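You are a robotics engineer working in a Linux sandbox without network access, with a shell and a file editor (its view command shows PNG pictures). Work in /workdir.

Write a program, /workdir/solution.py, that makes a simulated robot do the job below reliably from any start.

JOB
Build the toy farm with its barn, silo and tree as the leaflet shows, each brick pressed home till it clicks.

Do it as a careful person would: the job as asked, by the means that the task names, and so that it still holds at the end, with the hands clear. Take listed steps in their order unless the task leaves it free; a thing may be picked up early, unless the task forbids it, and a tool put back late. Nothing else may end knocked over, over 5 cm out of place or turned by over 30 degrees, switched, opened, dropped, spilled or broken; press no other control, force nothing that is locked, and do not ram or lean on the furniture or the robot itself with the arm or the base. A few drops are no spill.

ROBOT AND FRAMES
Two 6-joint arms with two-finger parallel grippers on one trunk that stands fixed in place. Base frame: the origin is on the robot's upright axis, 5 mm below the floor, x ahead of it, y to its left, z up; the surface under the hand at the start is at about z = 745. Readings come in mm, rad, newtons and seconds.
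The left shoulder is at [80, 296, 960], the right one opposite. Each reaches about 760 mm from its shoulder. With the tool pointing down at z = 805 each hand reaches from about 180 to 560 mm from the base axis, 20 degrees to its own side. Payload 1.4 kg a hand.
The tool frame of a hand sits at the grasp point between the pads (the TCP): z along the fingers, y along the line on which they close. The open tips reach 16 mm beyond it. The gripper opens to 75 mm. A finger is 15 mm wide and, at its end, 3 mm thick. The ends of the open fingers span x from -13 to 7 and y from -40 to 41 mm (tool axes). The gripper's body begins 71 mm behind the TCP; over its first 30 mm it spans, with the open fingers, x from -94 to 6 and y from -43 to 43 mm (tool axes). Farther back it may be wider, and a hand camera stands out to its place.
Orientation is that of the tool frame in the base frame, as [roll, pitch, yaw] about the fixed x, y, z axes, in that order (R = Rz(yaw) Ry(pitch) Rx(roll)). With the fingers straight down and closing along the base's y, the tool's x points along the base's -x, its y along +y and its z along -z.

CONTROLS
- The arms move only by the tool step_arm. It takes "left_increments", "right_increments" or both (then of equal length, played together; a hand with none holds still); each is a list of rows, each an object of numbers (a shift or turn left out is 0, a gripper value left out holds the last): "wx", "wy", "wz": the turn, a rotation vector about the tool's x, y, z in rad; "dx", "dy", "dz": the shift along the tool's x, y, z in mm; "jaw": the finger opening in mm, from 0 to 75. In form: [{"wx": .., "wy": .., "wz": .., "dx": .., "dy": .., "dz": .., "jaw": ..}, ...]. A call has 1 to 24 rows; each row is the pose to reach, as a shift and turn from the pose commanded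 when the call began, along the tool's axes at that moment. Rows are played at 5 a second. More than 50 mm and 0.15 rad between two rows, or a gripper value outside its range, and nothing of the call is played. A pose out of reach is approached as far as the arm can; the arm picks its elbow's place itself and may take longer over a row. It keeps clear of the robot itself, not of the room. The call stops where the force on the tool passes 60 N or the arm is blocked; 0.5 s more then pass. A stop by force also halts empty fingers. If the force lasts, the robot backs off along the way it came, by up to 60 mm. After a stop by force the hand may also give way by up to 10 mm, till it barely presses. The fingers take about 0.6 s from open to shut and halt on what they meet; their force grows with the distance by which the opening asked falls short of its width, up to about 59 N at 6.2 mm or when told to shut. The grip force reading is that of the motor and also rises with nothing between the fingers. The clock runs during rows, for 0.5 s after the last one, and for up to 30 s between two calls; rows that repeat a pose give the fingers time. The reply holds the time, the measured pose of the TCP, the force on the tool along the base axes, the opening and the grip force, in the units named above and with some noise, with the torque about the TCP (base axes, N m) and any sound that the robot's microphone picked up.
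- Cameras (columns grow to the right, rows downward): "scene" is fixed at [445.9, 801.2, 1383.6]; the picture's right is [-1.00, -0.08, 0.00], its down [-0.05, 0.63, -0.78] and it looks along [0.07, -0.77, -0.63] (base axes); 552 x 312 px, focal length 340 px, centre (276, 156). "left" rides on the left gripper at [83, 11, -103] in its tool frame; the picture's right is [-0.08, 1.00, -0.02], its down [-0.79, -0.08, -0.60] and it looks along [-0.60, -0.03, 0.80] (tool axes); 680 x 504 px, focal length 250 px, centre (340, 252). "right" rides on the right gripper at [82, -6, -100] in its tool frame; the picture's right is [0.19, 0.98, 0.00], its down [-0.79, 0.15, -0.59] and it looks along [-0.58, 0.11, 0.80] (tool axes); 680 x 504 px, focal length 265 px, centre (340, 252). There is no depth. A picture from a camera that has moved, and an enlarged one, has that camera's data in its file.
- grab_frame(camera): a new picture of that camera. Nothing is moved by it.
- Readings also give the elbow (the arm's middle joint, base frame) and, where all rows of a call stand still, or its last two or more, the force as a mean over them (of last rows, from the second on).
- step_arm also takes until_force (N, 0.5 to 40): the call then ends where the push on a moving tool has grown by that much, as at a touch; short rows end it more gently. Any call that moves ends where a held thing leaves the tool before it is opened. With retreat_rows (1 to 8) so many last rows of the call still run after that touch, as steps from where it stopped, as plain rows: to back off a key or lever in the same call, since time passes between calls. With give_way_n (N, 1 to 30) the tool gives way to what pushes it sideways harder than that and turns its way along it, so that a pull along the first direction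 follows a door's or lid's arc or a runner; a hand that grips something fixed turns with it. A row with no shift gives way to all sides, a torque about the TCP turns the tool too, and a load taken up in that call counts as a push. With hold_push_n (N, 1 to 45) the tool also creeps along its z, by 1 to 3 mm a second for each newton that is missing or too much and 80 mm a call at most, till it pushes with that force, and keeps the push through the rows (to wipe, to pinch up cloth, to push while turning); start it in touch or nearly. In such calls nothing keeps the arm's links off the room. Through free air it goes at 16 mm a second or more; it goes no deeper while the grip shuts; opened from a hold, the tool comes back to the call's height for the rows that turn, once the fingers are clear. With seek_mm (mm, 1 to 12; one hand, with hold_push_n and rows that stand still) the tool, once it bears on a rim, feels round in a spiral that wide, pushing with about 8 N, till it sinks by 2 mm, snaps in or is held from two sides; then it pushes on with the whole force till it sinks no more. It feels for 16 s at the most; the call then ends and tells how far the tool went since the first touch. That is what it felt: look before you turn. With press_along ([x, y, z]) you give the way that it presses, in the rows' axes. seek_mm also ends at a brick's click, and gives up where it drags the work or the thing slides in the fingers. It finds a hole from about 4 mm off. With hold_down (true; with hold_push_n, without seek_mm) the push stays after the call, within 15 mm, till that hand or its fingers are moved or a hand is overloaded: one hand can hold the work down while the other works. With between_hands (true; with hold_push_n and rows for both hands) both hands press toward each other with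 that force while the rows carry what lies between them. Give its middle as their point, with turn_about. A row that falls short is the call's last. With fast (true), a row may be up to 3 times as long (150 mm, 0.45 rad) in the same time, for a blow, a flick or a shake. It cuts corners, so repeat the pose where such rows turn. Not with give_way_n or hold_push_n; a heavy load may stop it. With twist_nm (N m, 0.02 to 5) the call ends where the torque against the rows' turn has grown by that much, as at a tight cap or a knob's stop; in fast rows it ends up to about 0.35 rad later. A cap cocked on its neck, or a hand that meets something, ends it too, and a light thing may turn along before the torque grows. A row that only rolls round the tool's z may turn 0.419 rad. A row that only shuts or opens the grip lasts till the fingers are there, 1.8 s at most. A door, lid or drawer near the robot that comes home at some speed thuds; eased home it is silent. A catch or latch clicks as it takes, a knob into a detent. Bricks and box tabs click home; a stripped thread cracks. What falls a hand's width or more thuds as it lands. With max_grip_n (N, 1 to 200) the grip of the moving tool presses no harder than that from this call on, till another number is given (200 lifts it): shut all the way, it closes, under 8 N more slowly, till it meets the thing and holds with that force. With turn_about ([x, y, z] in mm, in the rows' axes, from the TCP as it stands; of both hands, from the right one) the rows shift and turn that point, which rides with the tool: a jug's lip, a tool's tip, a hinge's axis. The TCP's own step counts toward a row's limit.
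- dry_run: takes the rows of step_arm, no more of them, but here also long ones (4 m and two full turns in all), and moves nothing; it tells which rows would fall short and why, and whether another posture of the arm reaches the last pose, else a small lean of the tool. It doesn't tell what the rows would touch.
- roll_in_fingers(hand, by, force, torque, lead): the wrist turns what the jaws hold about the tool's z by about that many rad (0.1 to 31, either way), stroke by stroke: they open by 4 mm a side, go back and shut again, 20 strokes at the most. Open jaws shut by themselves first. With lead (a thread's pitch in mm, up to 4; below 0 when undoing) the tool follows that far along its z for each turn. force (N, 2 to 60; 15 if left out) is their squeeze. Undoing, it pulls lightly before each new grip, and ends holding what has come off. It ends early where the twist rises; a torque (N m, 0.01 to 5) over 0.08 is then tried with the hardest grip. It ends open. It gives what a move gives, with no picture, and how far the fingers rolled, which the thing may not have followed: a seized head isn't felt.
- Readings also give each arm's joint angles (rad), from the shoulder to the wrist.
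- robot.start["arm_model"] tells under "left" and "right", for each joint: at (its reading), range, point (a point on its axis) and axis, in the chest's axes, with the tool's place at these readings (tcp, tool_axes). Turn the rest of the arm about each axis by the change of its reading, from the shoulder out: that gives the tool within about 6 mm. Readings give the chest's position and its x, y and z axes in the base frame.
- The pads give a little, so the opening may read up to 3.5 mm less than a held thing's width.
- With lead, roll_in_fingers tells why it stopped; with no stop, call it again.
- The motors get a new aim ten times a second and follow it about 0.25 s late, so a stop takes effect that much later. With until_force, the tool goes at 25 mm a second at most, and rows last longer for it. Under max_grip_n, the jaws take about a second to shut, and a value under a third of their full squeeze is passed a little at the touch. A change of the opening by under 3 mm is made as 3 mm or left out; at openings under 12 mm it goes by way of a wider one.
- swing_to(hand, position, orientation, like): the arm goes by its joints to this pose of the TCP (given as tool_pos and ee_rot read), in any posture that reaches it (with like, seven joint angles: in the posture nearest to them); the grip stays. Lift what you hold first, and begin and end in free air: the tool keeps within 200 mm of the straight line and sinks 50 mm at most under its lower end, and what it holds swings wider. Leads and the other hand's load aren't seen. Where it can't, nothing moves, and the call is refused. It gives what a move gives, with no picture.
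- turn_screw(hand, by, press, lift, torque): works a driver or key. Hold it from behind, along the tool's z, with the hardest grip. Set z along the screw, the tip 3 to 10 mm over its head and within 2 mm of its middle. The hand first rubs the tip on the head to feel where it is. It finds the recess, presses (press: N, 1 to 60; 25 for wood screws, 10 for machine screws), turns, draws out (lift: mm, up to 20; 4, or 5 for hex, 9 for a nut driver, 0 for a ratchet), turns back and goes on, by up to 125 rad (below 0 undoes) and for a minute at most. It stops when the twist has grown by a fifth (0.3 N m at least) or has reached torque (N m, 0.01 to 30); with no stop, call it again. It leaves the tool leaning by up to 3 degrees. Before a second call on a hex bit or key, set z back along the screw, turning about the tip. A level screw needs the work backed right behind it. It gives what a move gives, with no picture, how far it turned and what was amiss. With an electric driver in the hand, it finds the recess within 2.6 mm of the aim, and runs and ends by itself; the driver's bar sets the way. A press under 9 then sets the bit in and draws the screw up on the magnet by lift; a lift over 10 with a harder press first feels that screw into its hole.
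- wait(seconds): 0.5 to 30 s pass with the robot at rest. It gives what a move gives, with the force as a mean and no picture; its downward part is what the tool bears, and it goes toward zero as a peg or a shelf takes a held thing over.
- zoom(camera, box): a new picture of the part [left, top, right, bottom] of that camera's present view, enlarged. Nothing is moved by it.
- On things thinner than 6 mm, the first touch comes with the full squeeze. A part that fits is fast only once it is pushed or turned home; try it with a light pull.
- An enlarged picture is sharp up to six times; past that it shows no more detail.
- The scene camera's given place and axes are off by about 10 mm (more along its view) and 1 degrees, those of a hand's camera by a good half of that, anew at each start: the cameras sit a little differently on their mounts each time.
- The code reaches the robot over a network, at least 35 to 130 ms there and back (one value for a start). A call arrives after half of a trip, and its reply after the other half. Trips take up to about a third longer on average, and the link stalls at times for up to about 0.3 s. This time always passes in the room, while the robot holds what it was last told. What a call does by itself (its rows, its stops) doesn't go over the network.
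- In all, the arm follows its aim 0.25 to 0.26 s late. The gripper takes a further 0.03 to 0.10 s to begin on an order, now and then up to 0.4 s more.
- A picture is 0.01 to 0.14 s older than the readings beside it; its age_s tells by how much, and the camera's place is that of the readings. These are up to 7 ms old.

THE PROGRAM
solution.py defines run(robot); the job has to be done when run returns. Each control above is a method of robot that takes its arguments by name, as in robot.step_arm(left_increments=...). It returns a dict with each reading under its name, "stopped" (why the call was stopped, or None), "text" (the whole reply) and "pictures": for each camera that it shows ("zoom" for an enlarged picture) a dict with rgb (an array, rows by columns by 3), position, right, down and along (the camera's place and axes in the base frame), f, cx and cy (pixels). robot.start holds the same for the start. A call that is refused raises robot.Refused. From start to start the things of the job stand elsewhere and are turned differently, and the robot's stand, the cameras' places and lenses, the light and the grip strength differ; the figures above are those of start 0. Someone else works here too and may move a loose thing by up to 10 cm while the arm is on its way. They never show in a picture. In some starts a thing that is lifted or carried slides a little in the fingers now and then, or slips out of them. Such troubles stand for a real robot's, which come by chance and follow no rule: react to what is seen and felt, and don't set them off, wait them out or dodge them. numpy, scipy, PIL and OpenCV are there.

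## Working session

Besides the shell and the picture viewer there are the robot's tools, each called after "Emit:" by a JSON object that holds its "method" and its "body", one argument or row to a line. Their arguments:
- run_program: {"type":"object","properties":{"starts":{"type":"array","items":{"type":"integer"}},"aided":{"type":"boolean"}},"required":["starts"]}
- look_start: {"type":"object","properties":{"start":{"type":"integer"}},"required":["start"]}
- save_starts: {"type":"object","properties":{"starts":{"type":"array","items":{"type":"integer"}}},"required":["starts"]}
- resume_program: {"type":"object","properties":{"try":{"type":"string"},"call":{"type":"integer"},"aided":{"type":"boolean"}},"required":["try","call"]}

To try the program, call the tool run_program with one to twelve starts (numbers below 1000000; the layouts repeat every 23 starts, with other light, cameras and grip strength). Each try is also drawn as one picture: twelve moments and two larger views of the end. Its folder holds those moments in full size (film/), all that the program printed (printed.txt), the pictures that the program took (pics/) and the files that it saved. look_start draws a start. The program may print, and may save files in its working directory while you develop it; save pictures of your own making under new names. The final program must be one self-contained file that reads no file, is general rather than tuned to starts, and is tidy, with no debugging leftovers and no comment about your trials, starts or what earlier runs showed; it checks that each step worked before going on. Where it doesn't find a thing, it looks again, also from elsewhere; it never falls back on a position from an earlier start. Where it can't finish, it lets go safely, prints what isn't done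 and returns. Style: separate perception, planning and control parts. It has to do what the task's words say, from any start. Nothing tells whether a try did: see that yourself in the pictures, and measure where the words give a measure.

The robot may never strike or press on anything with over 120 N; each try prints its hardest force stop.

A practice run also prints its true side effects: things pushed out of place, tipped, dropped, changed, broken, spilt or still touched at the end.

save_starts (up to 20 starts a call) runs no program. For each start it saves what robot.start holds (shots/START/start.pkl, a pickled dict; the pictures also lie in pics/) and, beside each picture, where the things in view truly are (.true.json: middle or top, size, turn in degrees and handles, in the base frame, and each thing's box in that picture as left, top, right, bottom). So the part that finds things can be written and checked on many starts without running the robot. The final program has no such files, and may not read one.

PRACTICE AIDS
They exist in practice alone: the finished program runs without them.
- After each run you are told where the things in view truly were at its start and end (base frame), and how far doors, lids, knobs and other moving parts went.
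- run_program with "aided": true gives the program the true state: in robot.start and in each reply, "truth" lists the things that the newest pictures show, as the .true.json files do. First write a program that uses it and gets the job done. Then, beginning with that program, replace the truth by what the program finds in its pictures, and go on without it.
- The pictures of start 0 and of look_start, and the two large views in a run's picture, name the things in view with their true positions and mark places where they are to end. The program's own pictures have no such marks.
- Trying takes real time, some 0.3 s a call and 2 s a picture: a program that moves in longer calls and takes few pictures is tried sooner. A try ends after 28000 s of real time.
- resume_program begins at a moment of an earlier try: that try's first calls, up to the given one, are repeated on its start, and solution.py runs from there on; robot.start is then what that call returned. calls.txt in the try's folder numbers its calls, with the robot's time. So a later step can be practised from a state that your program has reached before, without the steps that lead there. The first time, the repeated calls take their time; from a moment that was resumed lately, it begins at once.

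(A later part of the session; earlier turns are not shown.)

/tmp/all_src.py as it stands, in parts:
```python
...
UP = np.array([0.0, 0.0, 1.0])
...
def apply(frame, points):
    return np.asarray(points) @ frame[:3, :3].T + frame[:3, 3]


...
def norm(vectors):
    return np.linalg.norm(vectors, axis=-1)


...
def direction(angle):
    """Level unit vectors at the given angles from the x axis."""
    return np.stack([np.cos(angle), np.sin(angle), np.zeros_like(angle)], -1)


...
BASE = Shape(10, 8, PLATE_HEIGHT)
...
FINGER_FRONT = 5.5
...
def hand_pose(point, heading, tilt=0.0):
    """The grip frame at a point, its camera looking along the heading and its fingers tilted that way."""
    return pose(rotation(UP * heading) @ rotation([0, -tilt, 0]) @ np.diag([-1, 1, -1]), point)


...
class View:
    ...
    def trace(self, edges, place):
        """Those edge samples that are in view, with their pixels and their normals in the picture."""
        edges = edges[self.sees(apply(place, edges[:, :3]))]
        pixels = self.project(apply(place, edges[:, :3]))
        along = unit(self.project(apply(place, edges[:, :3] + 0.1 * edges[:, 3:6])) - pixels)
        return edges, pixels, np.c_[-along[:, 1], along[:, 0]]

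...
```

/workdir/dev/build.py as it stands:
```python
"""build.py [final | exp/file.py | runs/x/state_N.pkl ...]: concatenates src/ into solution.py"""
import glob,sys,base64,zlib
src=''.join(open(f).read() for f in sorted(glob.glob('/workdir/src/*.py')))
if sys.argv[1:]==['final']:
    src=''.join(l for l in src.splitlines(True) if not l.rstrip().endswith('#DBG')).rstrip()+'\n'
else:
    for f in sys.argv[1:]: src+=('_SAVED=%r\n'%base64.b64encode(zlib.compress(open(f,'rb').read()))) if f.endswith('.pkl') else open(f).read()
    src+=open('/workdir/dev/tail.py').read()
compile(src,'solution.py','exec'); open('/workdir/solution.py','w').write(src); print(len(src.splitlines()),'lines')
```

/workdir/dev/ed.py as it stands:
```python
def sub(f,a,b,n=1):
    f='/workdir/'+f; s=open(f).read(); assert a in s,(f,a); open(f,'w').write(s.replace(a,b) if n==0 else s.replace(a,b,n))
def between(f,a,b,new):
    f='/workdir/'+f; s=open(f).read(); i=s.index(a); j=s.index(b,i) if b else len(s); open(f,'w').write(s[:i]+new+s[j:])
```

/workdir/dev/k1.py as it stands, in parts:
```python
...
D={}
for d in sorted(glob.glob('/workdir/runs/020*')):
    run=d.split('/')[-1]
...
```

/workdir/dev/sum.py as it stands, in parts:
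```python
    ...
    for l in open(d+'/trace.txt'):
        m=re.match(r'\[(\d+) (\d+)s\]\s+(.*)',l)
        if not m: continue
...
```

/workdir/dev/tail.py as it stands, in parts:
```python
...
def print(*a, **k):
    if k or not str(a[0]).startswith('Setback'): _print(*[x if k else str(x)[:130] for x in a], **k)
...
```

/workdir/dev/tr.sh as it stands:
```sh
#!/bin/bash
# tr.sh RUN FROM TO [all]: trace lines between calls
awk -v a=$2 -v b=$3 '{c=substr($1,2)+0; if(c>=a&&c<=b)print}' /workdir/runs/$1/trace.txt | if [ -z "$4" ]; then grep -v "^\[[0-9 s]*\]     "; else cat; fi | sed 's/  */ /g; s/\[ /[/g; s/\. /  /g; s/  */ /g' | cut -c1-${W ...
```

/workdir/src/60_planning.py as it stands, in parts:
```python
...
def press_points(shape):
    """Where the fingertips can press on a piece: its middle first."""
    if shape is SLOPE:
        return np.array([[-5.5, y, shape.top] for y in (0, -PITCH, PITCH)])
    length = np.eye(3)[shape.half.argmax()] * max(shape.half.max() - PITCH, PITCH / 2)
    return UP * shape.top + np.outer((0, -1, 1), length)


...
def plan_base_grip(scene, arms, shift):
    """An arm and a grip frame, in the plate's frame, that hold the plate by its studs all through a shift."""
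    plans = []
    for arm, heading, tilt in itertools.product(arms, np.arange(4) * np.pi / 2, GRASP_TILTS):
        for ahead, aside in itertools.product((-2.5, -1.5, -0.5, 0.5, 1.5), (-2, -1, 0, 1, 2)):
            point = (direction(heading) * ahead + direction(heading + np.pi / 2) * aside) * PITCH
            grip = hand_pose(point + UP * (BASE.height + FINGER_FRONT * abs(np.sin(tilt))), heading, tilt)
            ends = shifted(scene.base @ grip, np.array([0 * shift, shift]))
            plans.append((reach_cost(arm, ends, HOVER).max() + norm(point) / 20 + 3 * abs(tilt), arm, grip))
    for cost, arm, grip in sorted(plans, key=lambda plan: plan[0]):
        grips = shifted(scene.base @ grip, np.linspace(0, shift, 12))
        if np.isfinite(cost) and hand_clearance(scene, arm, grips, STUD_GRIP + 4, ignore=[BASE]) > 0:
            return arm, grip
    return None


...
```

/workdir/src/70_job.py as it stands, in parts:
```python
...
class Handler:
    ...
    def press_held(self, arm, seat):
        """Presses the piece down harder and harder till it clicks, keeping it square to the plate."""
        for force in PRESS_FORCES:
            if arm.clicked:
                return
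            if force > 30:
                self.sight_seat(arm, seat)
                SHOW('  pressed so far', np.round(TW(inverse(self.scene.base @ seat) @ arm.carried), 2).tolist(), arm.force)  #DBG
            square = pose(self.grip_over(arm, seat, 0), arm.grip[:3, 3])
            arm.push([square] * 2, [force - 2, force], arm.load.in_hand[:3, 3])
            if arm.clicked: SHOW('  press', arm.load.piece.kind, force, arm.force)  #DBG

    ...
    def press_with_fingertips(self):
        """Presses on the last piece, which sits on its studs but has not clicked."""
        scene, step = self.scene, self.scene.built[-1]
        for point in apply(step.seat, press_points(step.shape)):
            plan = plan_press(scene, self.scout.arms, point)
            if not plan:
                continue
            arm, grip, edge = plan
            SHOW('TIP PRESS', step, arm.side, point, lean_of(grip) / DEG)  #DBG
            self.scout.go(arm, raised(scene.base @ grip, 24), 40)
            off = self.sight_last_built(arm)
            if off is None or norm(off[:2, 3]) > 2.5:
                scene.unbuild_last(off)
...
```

```bash
cd /workdir && W=260 dev/tr.sh 021_start59 112 140 | grep -v "in hand\|sighting"; echo; W=260 dev/tr.sh 021_start59 556 572; echo;  W=260 dev/tr.sh 021_start54 720 734
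```

```text
[119 161s] base contact [-0.9 0.4 1.7 0.1 0.1 -0 ]
[121 164s] TEXT step_arm ['stopped in row 4 (left hand): the held thing left the tool; the commanded pose is now the measured one']
[122 165s] base end 0.0 [80.6 -9.9 3.6 -0.1 -1 0.5]
[124 167s] SETBACK the left arm did not get there: stopped in row 4 (left hand): the held thing left the tool; the commanded pose is now the measured one
[126 170s] base shift [-72 12 0] worst 0.32 unmoved [50.]
[126 170s] SHIFT BASE left [-72 12 0] [-8 0 7.9 0 164 0 ]
[128 172s] base stepped [16 -16 0 0 0 0.]
[128 172s] SETBACK the base plate is not where it was
[132 178s] base shift [-84 36 0] worst 0.29 unmoved [50.]
[132 178s] SHIFT BASE left [-84 36 0] [-8 0 8.6 0 156 0 ]
[136 185s] base contact [-1.1 0.5 1.7 0 0.2 0 ]
[138 189s] base end 56.1 [2.8 0.3 -0.5 -0.1 -0.2 -0.1]

[556 644s] in hand 0.85 0.51 [-0 0 -0 0 0 0.]
[556 644s] touch blue round [-1.09, 0.34, 3.88, -0.03, -0.71, -0.52] [-3.8 2.1 9.3] 0.0
[561 648s] in hand 0.81 0.53 [-0.1 -0 0.1 0 0 0.2]
[561 648s] pressed so far [-1.0, 0.24, 3.84, 0.18, -0.31, -0.49] [2.1 -2.5 29 ]
[563 650s] in hand 0.81 0.51 [-0.1 0 -0 0.2 -0 0.6]
[563 650s] pressed so far [-1.21, 0.27, 3.6, 0.19, -0.24, -0.98] [-5.5 1.1 38.1]
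[565 652s] TEXT step_arm ['heard: click', 'stopped in row 2 (left hand): the force on the tool passed its limit at 60 N (the readings are from after the stop); the commanded pose is now the measured one']
[566 652s] SETBACK the left arm did not get there: stopped in row 2 (left hand): the force on the tool passed its limit at 60 N (the readings are from after the stop); the commanded pose is now the measured one
[571 658s] PICK white round right [574 -208.5 752.1] tilt 24.0 width 31.5

[720 807s] in hand 0.64 0.55 [0 0 -0 0.1 0 0.4]
[720 807s] touch blue round [-0.73, 0.33, 3.78, -0.16, 0.35, -0.34] [-1.8 0.2 9.6] 0.0
[725 811s] in hand 0.63 0.59 [-0 0 0.1 -0 0 -0.1]
[725 811s] pressed so far [-0.59, 0.11, 3.55, 0.2, -0.28, 0.33] [1.8 -1 29.1]
[727 812s] in hand 0.62 0.57 [0.1 -0 -0.2 0 0 0.1]
[727 812s] pressed so far [-0.68, 0.28, 3.71, 0.2, -0.33, 0.27] [-1.8 -0.4 37 ]
[729 814s] TEXT step_arm ['heard: click', 'stopped in row 1 (left hand): the force on the tool passed its limit at 63 N (the readings are from after the stop); the commanded pose is now the measured one']
[730 815s] SETBACK the left arm did not get there: stopped in row 1 (left hand): the force on the tool passed its limit at 63 N (the readings are from after the stop); the commanded pose is now the measured one
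```

```bash
cd /workdir && cat > solution.py <<'EOF'
def run(robot):
    print(robot.start["text"][-200:].replace("\n", " | "))
    r = robot.wait(seconds=1.0)
    print('wait', r["left_ft_force"], [l for l in r["text"].split("\n") if "heard" in l or "stop" in l])
    for f in (32, 40, 45):
        r = robot.step_arm(left_increments=[{}] * 24, hold_push_n=f)
        print(f, r["left_tool_pos"], r["left_ft_force"], [l for l in r["text"].split("\n") if "heard" in l or "stop" in l])
EOF
grep -h -A1 "pressed so far" runs/01[5-9]*/trace.txt runs/02*/trace.txt | grep -v "^--" | sed 's/  */ /g' | awk '/pressed so far/{split($0,a,","); if (a[3]+0<1.0) {print substr($0,1,95); getline; print "      " substr($0,1,60)}}' | head -70
```

```text
[325 396s] pressed so far [-0.34, 0.1, 0.62, -0.48, 0.35, 0.11] [-0.4 0.5 27.6]
      [326 398s] TEXT step_arm ['heard: click']
[345 435s] pressed so far [-0.5, -0.05, 0.56, -0.44, 0.32, 0.06] [-2. 0.8 26.9]
      [347 436s] in hand 0.94 0.99 [-0.2 -0. 0.2 -0. -0. -0. ]
[347 436s] pressed so far [-0.12, -0.02, 0.11, -0.1, 0.12, -0.0] [-0.5 -0.2 36.3]
      [351 441s] TIP PRESS white plate of step 4 left [-32. 24. 55
```

Emit:
{"method": "resume_program", "body": {
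  "try": "021_start63",
  "call": 343
}}

```text
start 63: the program ran to its end; ended at 451 s after 4 calls; force stops 0; side effects: toy farm is still touched; picture: runs/022_start63/film.png
truly, at the start (base frame, mm): beige base plate middle [542.0, 104.0, 748.0], turned -72.0 degrees; red two-by-three brick middle [443.0, -148.0, 754.0], turned -29.0 degrees; red two-by-three brick middle [457.0, -351.0, 754.0], turned -128.0 degrees; yellow two-by-two brick middle [615.0, 234.0, 754.0], turned 151.0 degrees; red two-by-three brick middle [402.0, -253.0, 754.0], turned 93.0 degrees; red two-by-three brick middle [630.0, -52.0, 754.0], turned -20.0 degrees; white three-by-six building plate middle [405.0, 318.0, 748.0], turned -17.0 degrees; red two-by-three brick middle [649.0, -278.0, 754.0], turned -149.0 degrees; grey two-by-three sloped brick middle [430.0, -4.0, 754.0], turned 51.0 degrees; grey two-by-three sloped brick middle [659.0, 10.0, 754.0], turned -16.0 degrees; grey two-by-three sloped brick middle [478.0, -241.0, 754.0], turned -11.0 degrees; grey two-by-three sloped brick middle [700.0, 454.0, 754.0], turned -8.0 degrees; white two-by-three building tile middle [378.0, 488.0, 746.0], turned -129.0 degrees; blue round brick middle [407.0, 385.0, 754.0], turned -4.0 degrees; white round brick middle [497.0, 375.0, 754.0], turned 40.0 degrees; blue round brick middle [605.0, 527.0, 754.0], turned 68.0 degrees
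truly, at the end (base frame, mm): beige base plate middle [454.0, 154.0, 748.0], turned -71.0 degrees; red two-by-three brick middle [456.0, 223.0, 780.0], turned 19.0 degrees; red two-by-three brick middle [476.0, 162.0, 761.0], turned -161.0 degrees; red two-by-three brick middle [456.0, 223.0, 761.0], turned -161.0 degrees; red two-by-three brick middle [630.0, -52.0, 754.0], turned -20.0 degrees; white three-by-six building plate middle [466.0, 192.0, 793.0], turned -71.0 degrees; red two-by-three brick middle [476.0, 162.0, 780.0], turned -161.0 degrees; grey two-by-three sloped brick middle [430.0, -4.0, 754.0], turned 51.0 degrees; grey two-by-three sloped brick middle [659.0, 10.0, 754.0], turned -16.0 degrees; grey two-by-three sloped brick middle [478.0, -241.0, 754.0], turned -11.0 degrees; grey two-by-three sloped brick middle [700.0, 454.0, 754.0], turned -8.0 degrees; white two-by-three building tile middle [378.0, 488.0, 746.0], turned -129.0 degrees; blue round brick middle [407.0, 385.0, 754.0], turned -4.0 degrees; white round brick middle [497.0, 375.0, 754.0], turned 40.0 degrees; blue round brick middle [605.0, 527.0, 754.0], turned 68.0 degrees; white round brick middle [460.0, -72.0, 754.0], turned -2.0 degrees
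127.0, -347.1, 1217.0] | left joints allow a turn about the tool's z of: [1.047, -2.967] | chest position: [-0.3, -0.1, 960.0] | chest axes: [[1.0, 0.0, 0.0004], [0.0, 1.0, 0.0001], [-0.0004, -0.0001, 1.0]]
wait [-0.3, 0.9, 22.9] []
32 [458.4, 199.7, 798.5] [-0.4, 1.8, 33.9] ['heard: click']
40 [458.1, 199.7, 798.3] [-1.5, 2.1, 42.0] []
45 [457.8, 199.7, 798.0] [-3.3, 4.3, 47.5] []
```

```bash
cd /workdir && cat dev/tail.py | head -70; cat > solution.py <<'EOF'
import time
def run(robot):
    def heard(r): return [l for l in r["text"].split("\n") if "heard" in l or "stop" in l or "click" in l]
    print('start', heard(robot.start), robot.start.get("left_ft_force"))
    r = robot.wait(seconds=2.0)
    print('wait', r["left_ft_force"], heard(r))
    for f in (40, 45):
        r = robot.step_arm(left_increments=[{}] * 24, hold_push_n=f)
        print(f, r["left_tool_pos"], r["left_ft_force"], heard(r))
EOF
```

```text
# ---- development wrapper ----
import pickle as _pickle, traceback as _tb, time as _time
_LOG = []
_STATE = dict(call=0, clock=0.0)
_TRACE = open('trace.txt', 'w')
np.set_printoptions(suppress=True, linewidth=220, precision=1)
def DBG(tag, **data):
    if 'pic' in data:
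        data['pic'] = {k: v for k, v in data['pic'].items() if k != 'rgb'}; data['truth'] = _STATE.pop('truth', None)
    _LOG.append(dict(tag=tag, call=_STATE['call'], clock=_STATE['clock'], **data))
def SHOW(*a):
    a = [round(float(x), 2) if isinstance(x, (float, np.floating)) else x for x in a]
    print(f"[{_STATE['call']} {_STATE['clock']:.0f}s]", *a, file=_TRACE, flush=True)
def TW(T):
    t = pose_twist(T) if np.ndim(T) == 2 else np.array(T)
    return np.r_[t[:3], t[3:] / DEG]
def _shared():
    d = {f'shape{k}': v for k, v in dict(SHAPES, base=BASE).items()}
    d.update({f'step{i}': v for i, v in enumerate(DESIGN)})
    d.update({f'grasp{k}{i}': g for k, v in SHAPES.items() for i, g in enumerate(GRASPS[v])})
    d.update({f'class{k}': v for k, v in globals().items() if isinstance(v, type) and v.__module__ == Arm.__module__})
    return d
class _Pick(_pickle.Pickler):
    def persistent_id(s, o): return 'robot' if isinstance(o, _Proxy) else s.ids.get(id(o))
class _Unpick(_pickle.Unpickler):
    def persistent_load(s, k): return s.things[k]
def CHECK(builder, **more):
    with open(f"state_{_STATE['call']}.pkl", 'wb') as f:
        p = _Pick(f); p.ids = {id(v): k for k, v in _shared().items()}; p.dump(dict(builder=builder, call=_STATE['call'], **more))
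def RESUME(robot):
    import io, base64, zlib
    u = _Unpick(io.BytesIO(zlib.decompress(base64.b64decode(_SAVED)))); u.things = dict(_shared(), robot=robot)
    d = u.load(); _STATE['call'] = d['call']
    return d
class _Proxy:
    def __init__(s, r): s._r = r; s.start = r.start; s.Refused = r.Refused
    def __getattr__(s, name):
        def call(**kw):
            r = getattr(s._r, name)(**kw)
            _STATE['call'] += 1; _STATE['clock'] = r.get('clock', _STATE['clock'])
            if r.get('truth'): _STATE['truth'] = r['truth']
            extra = [l for l in r['text'].split('\n') if not l.startswith(('left_', 'right_', 'clock', 'chest', 'left joints', 'right joints', 'stops so'))]
            if extra and not r.get('pictures'): SHOW('  TEXT', name, extra)
            return r
        return call
_print = print
def print(*a, **k):
    if k or not str(a[0]).startswith('Setback'): _print(*[x if k else str(x)[:130] for x in a], **k)
_run = run
def run(robot):
    t = _time.time()
    try: _run(_Proxy(robot))
    except Exception:
        SHOW(_tb.format_exc()); _print('CRASH', _tb.format_exc()[-300:])
    finally:
        SHOW('real', _time.time() - t, 'cpu', _time.process_time())
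        _pickle.dump(_LOG, open('log.pkl', 'wb'))
```

Emit:
{"method": "resume_program", "body": {
  "try": "021_start63",
  "call": 346
}}

```text
start 63: the program ran to its end; ended at 449 s after 3 calls; force stops 0; side effects: toy farm is still touched; picture: runs/023_start63/film.png
truly, at the start (base frame, mm): beige base plate middle [542.0, 104.0, 748.0], turned -72.0 degrees; red two-by-three brick middle [443.0, -148.0, 754.0], turned -29.0 degrees; red two-by-three brick middle [457.0, -351.0, 754.0], turned -128.0 degrees; yellow two-by-two brick middle [615.0, 234.0, 754.0], turned 151.0 degrees; red two-by-three brick middle [402.0, -253.0, 754.0], turned 93.0 degrees; red two-by-three brick middle [630.0, -52.0, 754.0], turned -20.0 degrees; white three-by-six building plate middle [405.0, 318.0, 748.0], turned -17.0 degrees; red two-by-three brick middle [649.0, -278.0, 754.0], turned -149.0 degrees; grey two-by-three sloped brick middle [430.0, -4.0, 754.0], turned 51.0 degrees; grey two-by-three sloped brick middle [659.0, 10.0, 754.0], turned -16.0 degrees; grey two-by-three sloped brick middle [478.0, -241.0, 754.0], turned -11.0 degrees; grey two-by-three sloped brick middle [700.0, 454.0, 754.0], turned -8.0 degrees; white two-by-three building tile middle [378.0, 488.0, 746.0], turned -129.0 degrees; blue round brick middle [407.0, 385.0, 754.0], turned -4.0 degrees; white round brick middle [497.0, 375.0, 754.0], turned 40.0 degrees; blue round brick middle [605.0, 527.0, 754.0], turned 68.0 degrees
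truly, at the end (base frame, mm): beige base plate middle [454.0, 154.0, 748.0], turned -71.0 degrees; red two-by-three brick middle [456.0, 223.0, 780.0], turned 19.0 degrees; red two-by-three brick middle [456.0, 223.0, 761.0], turned -161.0 degrees; red two-by-three brick middle [630.0, -52.0, 754.0], turned -20.0 degrees; white three-by-six building plate middle [466.0, 192.0, 793.0], turned -71.0 degrees; grey two-by-three sloped brick middle [430.0, -4.0, 754.0], turned 51.0 degrees; grey two-by-three sloped brick middle [659.0, 10.0, 754.0], turned -16.0 degrees; grey two-by-three sloped brick middle [478.0, -241.0, 754.0], turned -11.0 degrees; grey two-by-three sloped brick middle [700.0, 454.0, 754.0], turned -8.0 degrees; white two-by-three building tile middle [378.0, 488.0, 746.0], turned -129.0 degrees; blue round brick middle [407.0, 385.0, 754.0], turned -4.0 degrees; white round brick middle [497.0, 375.0, 754.0], turned 40.0 degrees; blue round brick middle [605.0, 527.0, 754.0], turned 68.0 degrees; white round brick middle [460.0, -72.0, 754.0], turned -2.0 degrees; grey round brick middle [610.0, 398.0, 754.0], turned 176.0 degrees; brown round brick middle [632.0, -144.0, 754.0], turned 164.0 degrees
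start [] [-0.3, 0.3, 36.8]
wait [-0.3, 0.1, 35.3] []
40 [456.9, 200.5, 798.4] [0.9, 0.4, 42.8] []
45 [456.6, 200.5, 798.2] [2.5, 1.6, 50.3] []
```

```bash
cd /workdir && cat > dev/sl.py <<'EOF'
"""sl.py GLOB: big in-hand changes"""
import sys,glob,re,numpy as np
def vec(t): return np.array(t[t.index('[')+1:t.index(']')].split(),float)
for d in sorted(sum((glob.glob('/workdir/runs/'+g) for g in sys.argv[1:]),[])):
    out=[];n=0;first=False
    try: L=open(d+'/trace.txt').readlines()
    except: continue
    for l in L:
        m=re.match(r'\[(\d+) (\d+)s\]\s+(.*)',l)
        if not m: continue
        c,t=m[1],m[3]
        if t.startswith('PICK'): kind=' '.join(t.split()[1:3])
        if t.startswith('gripped'): n+=1; first=True; g=vec(t)
        if t.startswith('in hand'):
            v=vec(t)
            if np.linalg.norm(v[:3])>1.3 or abs(v[4])>2: out.append(f"{c}{'*' if first else ''} {kind[:7]} {v[[0,2,4]].tolist()}"+(f" g{g[[0,2]].tolist()}" if first else ''))
            first=False
    if n>8: print(d.split('/')[-1],n,'; '.join(out)[:420])
EOF
python dev/sl.py '018*' '019*' '021*'
```

```text
018_start47 42 335 white p [-0.7, -1.4, 1.0]; 391 white p [0.7, 1.4, 2.0]; 398 white p [1.9, 2.0, 0.7]; 405 white p [2.5, 1.5, 0.4]; 412 white p [-3.6, -3.5, 0.2]; 419 white p [6.0, 1.0, 1.6]; 426 white p [-1.0, -1.8, -0.6]; 433 white p [1.3, -0.8, 0.7]; 440 white p [-0.9, 0.5, -0.2]; 447 white p [-3.5, -4.6, 0.1]; 454 white p [0.1, 2.4, 0.1]; 461 white p [-0.3, 0.3, 0.5]; 479* grey sl [-0.2, -1.8, -0.8] g[0.8, -1.1]; 531* grey sl 
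018_start66 27 117* red bri [-0.6, -1.5, 0.1] g[0.6, 2.2]; 182* red bri [0.4, -2.1, 0.1] g[0.1, 1.4]; 274* white p [-0.8, -1.3, 0.1] g[1.6, 1.7]; 290* white p [-2.1, -2.8, 0.0] g[3.2, 2.9]; 424* grey sl [-1.6, -1.5, -0.2] g[-0.7, -0.3]; 463* grey sl [-2.2, -2.6, 0.9] g[2.3, 0.9]; 670* blue ro [-1.9, -1.5, 0.1] g[1.7, 2.3]
018_start67 22 225* red bri [-0.4, -2.0, 0.0] g[-0.4, -0.3]; 280 white p [3.3, -4.2, 0.9]; 447 red bri [0.9, -1.0, 0.1]; 449 red bri [-1.6, 1.8, -0.8]; 536 grey sl [3.3, -4.1, -0.5]; 551 grey sl [-1.3, 1.6, -0.4]; 556 grey sl [-0.9, 1.0, -0.6]; 561 grey sl [1.0, -1.1, 0.5]; 566 grey sl [-1.0, 1.2, -0.3]; 613 grey sl [2.6, -3.0, 1.4]; 634 grey sl [-1.4, 0.1, -3.3]; 638 grey sl [-0.4, 1.9, 3.0]; 686 white t [-0.8, 1.3, -1.4]; 713 whi
019_start47 25 360 grey sl [1.4, -0.0, 3.5]; 435* grey sl [-0.3, -4.4, 0.0] g[-0.8, 4.9]; 476* grey sl [-4.5, -3.2, -0.4] g[4.7, 3.6]; 682* blue ro [-1.4, -1.7, -0.0] g[3.3, 0.8]; 783* white r [-0.9, -1.5, -0.0] g[1.8, 0.9]; 1005* green b [-3.9, -2.5, -0.0] g[4.9, 1.3]
019_start49 24 254* red bri [-0.1, -1.3, 0.0] g[1.1, 1.6]; 316 grey sl [-0.1, -0.3, -2.4]
019_start51 21 95* red bri [-3.0, -5.4, 0.1] g[2.8, 5.3]; 533* grey sl [-0.3, -2.4, -0.0] g[0.3, 2.7]
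021_start51 31 133* red bri [-1.1, -1.8, -0.0] g[0.8, 0.5]; 392* white p [-0.8, -1.6, -0.0] g[2.3, 1.2]; 474* red bri [-1.4, 0.2, -0.0] g[2.1, 0.0]; 534* grey sl [-2.2, -1.6, 0.0] g[1.7, 0.7]; 586* grey sl [0.1, -2.8, -0.0] g[0.0, 2.4]
021_start53 25 379* red bri [1.3, 0.2, 0.0] g[-0.3, -0.2]; 580* blue ro [-1.5, 0.7, 0.0] g[0.4, 0.2]; 602* white r [-1.9, 0.4, -0.0] g[3.1, 1.1]; 700* white r [-0.9, -1.0, 0.0] g[0.6, 2.8]
021_start54 22 745* white r [-1.3, -1.5, -0.0] g[1.4, -0.2]
021_start55 27 474* red bri [-0.6, -2.1, 0.0] g[-1.0, -0.6]; 877* brown r [-1.1, -1.1, 0.0] g[0.4, 0.9]
021_start56 24 189* red bri [1.8, 0.6, 0.0] g[-1.8, -0.4]; 306* red bri [-2.1, -0.0, -0.0] g[3.1, 0.9]; 369* grey sl [-1.7, -1.4, -0.0] g[1.6, 0.4]; 441* grey sl [-1.3, -0.9, 0.0] g[0.6, 0.7]; 552* white r [-2.5, -0.2, -0.0] g[0.8, -1.9]; 577* blue ro [0.1, -1.4, 0.0] g[-0.1, 0.5]
021_start59 25 267* red bri [-0.2, -1.4, -0.0] g[-0.0, 1.3]; 412* grey sl [-0.6, -2.2, 0.0] g[-0.8, 3.7]; 702* white r [-1.7, 0.1, 0.0] g[0.5, -1.5]
021_start63 11 114* red bri [-0.8, -1.3, -0.0] g[0.5, -0.6]; 143* yellow  [-1.7, -1.5, 0.0] g[3.4, 3.0]; 188* red bri [-3.7, -3.4, 0.0] g[2.6, 2.5]
021_start65 24 185* red bri [-1.4, -1.4, -0.0] g[0.1, 0.7]; 418* grey sl [-1.6, -2.6, -0.0] g[2.2, 2.8]
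```

```bash
cd /workdir && W=200 dev/tr.sh 021_start59 108 122 | grep -v "in hand\|sighting"; sed -n 118,123p runs/021_start59/calls.txt; cat > solution.py <<'EOF'
from PIL import Image
def run(robot):
    print(robot.start["text"][:700].replace("\n"," | "))
    p = robot.zoom(camera="left", box=[190, 150, 490, 372])["pictures"]["zoom"]
    Image.fromarray(p["rgb"]).save("a.png")
EOF
```

```text
[110 150s] base shift [-96 12 0] worst 0.26 unmoved [50.]
[110 150s] SHIFT BASE left [-96 12 0] [-8 0 8.6 0 156 0 ]
[119 161s] base contact [-0.9 0.4 1.7 0.1 0.1 -0 ]
[121 164s] TEXT step_arm ['stopped in row 4 (left hand): the held thing left the tool; the commanded pose is now the measured one']
[122 165s] base end 0.0 [80.6 -9.9 3.6 -0.1 -1 0.5]
118 159.9 s step_arm
119 161.0 s step_arm
120 162.4 s step_arm
121 164.1 s step_arm
122 164.9 s swing_to
123 166.0 s step_arm
```

Emit:
{"method": "resume_program", "body": {
  "try": "021_start59",
  "call": 121
}}

```text
start 59: the program ran to its end; ended at 164 s after 1 calls; force stops 0; side effects: toy farm is still touched; picture: runs/024_start59/film.png
truly, at the start (base frame, mm): beige base plate middle [517.0, 16.0, 748.0], turned -5.0 degrees; red two-by-three brick middle [545.0, 295.0, 755.0], turned -11.0 degrees; red two-by-three brick middle [542.0, 432.0, 755.0], turned 2.0 degrees; yellow two-by-two brick middle [315.0, 520.0, 755.0], turned 23.0 degrees; red two-by-three brick middle [381.0, 64.0, 755.0], turned -166.0 degrees; red two-by-three brick middle [592.0, -143.0, 755.0], turned -12.0 degrees; white three-by-six building plate middle [403.0, 190.0, 748.0], turned -92.0 degrees; red two-by-three brick middle [470.0, -105.0, 755.0], turned 106.0 degrees; grey two-by-three sloped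 brick middle [424.0, 322.0, 755.0], turned 136.0 degrees; grey two-by-three sloped brick middle [510.0, 224.0, 755.0], turned -84.0 degrees; grey two-by-three sloped brick middle [442.0, -255.0, 755.0], turned -173.0 degrees; grey two-by-three sloped brick middle [281.0, 370.0, 755.0], turned 16.0 degrees; white two-by-three building tile middle [658.0, 436.0, 746.0], turned 118.0 degrees; blue round brick middle [312.0, 23.0, 755.0], turned -168.0 degrees; white round brick middle [572.0, -210.0, 755.0], turned -117.0 degrees; blue round brick middle [466.0, 367.0, 755.0], turned 14.0 degrees
truly, at the end (base frame, mm): beige base plate middle [511.0, 3.0, 748.0], turned -10.0 degrees; red two-by-three brick middle [545.0, 295.0, 755.0], turned -11.0 degrees; red two-by-three brick middle [542.0, 432.0, 755.0], turned 2.0 degrees; yellow two-by-two brick middle [315.0, 520.0, 755.0], turned 23.0 degrees; red two-by-three brick middle [294.0, 264.0, 755.0], turned -90.0 degrees; red two-by-three brick middle [592.0, -143.0, 755.0], turned -12.0 degrees; white three-by-six building plate middle [403.0, 190.0, 748.0], turned -92.0 degrees; red two-by-three brick middle [470.0, -105.0, 755.0], turned 106.0 degrees; grey two-by-three sloped brick middle [424.0, 322.0, 755.0], turned 136.0 degrees; grey two-by-three sloped brick middle [510.0, 224.0, 755.0], turned -84.0 degrees; grey two-by-three sloped brick middle [442.0, -255.0, 755.0], turned -173.0 degrees; grey two-by-three sloped brick middle [281.0, 370.0, 755.0], turned 16.0 degrees; white two-by-three building tile middle [658.0, 436.0, 746.0], turned 118.0 degrees; blue round brick middle [312.0, 23.0, 755.0], turned -168.0 degrees; white round brick middle [572.0, -210.0, 755.0], turned -117.0 degrees; blue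 round brick middle [466.0, 367.0, 755.0], turned 14.0 degrees
clock: 164.1 | left_tool_pos: [486.0, 16.8, 772.0] | left_ee_rot: [-3.134, 0.436, 3.08] | left_ft_force: [-1.0, 0.1, 1.3] | left_ft_torque: [0.02, 0.0, 0.01] | left_opening: 0.0 | left_gripper_force: 38.7 | left_joint angles: [0.616, 0.922, 0.0, 1.34, 0.499, 1.789, 0.511] | left_elbow: [248.0, 167.0, 1120.1] | right_tool_pos: [286.0, -465.5, 927.9] | right_ee_rot: [-3.119, 0.034, 2.595] | right_ft_force: [0.4, 0.5, -0.3] | right_ft_torque: [0.03, -0.01, -0.01] | right_opening: 75.0 | right_gripper_force: 0.0 | right_joint angles: [-0.609, 0.183, 0.0, 1.827, 1.096, 1.592, -0.065] | right_elbow: [115.9, -339.0, 1220.2] | left joints allow a turn about the tool's z of: [2.618, -1.571] | chest position: [-0.0, -0.0, 960.1] | chest a
```

View /workdir/runs/024_start59/a.png

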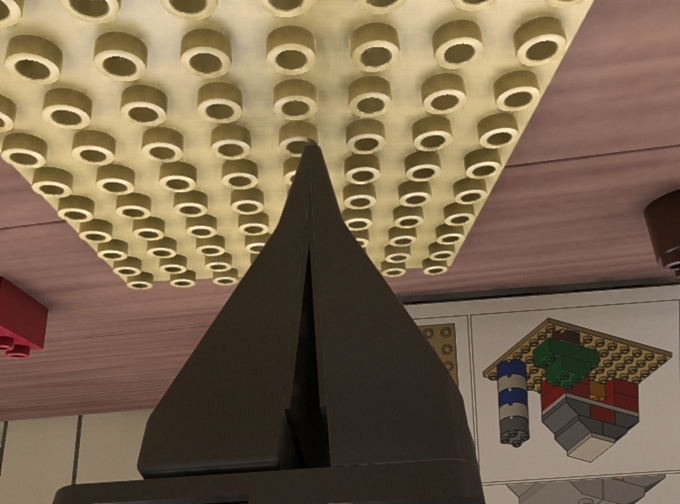

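```bash
cd /workdir && cat > /tmp/e3.py <<'EOF'
exec(open('/workdir/dev/ed.py').read())
sub('src/70_job.py','''        """Presses on the last piece, which sits on its studs but has not clicked."""
        scene, step = self.scene, self.scene.built[-1]
        for point in apply(step.seat, press_points(step.shape)):
''','''        """Presses on the last piece, which sits on its studs but was not heard to click.

        A click between two calls goes unheard, so a piece that sits flush and bears the hardest press is home too.
        """
        scene, step = self.scene, self.scene.built[-1]
        for point, flush in zip(apply(step.seat, press_points(step.shape)), (0.35, 0.6, 0.9)):
''')
sub('src/70_job.py','''            if arm.clicked:
                scene.unclicked = None''','''            if arm.clicked or off[2, 3] < flush:
                scene.unclicked = None''')
sub('src/60_planning.py','''            grip = hand_pose(point + UP * (BASE.height + FINGER_FRONT * abs(np.sin(tilt))), heading, tilt)
''','''            tip = point + direction(heading) * np.clip(8 * tilt, -3, 3) + UP * FINGER_FRONT * abs(np.sin(tilt))
            grip = hand_pose(tip + UP * BASE.height, heading, tilt)
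''')
EOF
python /tmp/e3.py && python dev/build.py
```

```text
2347 lines
```

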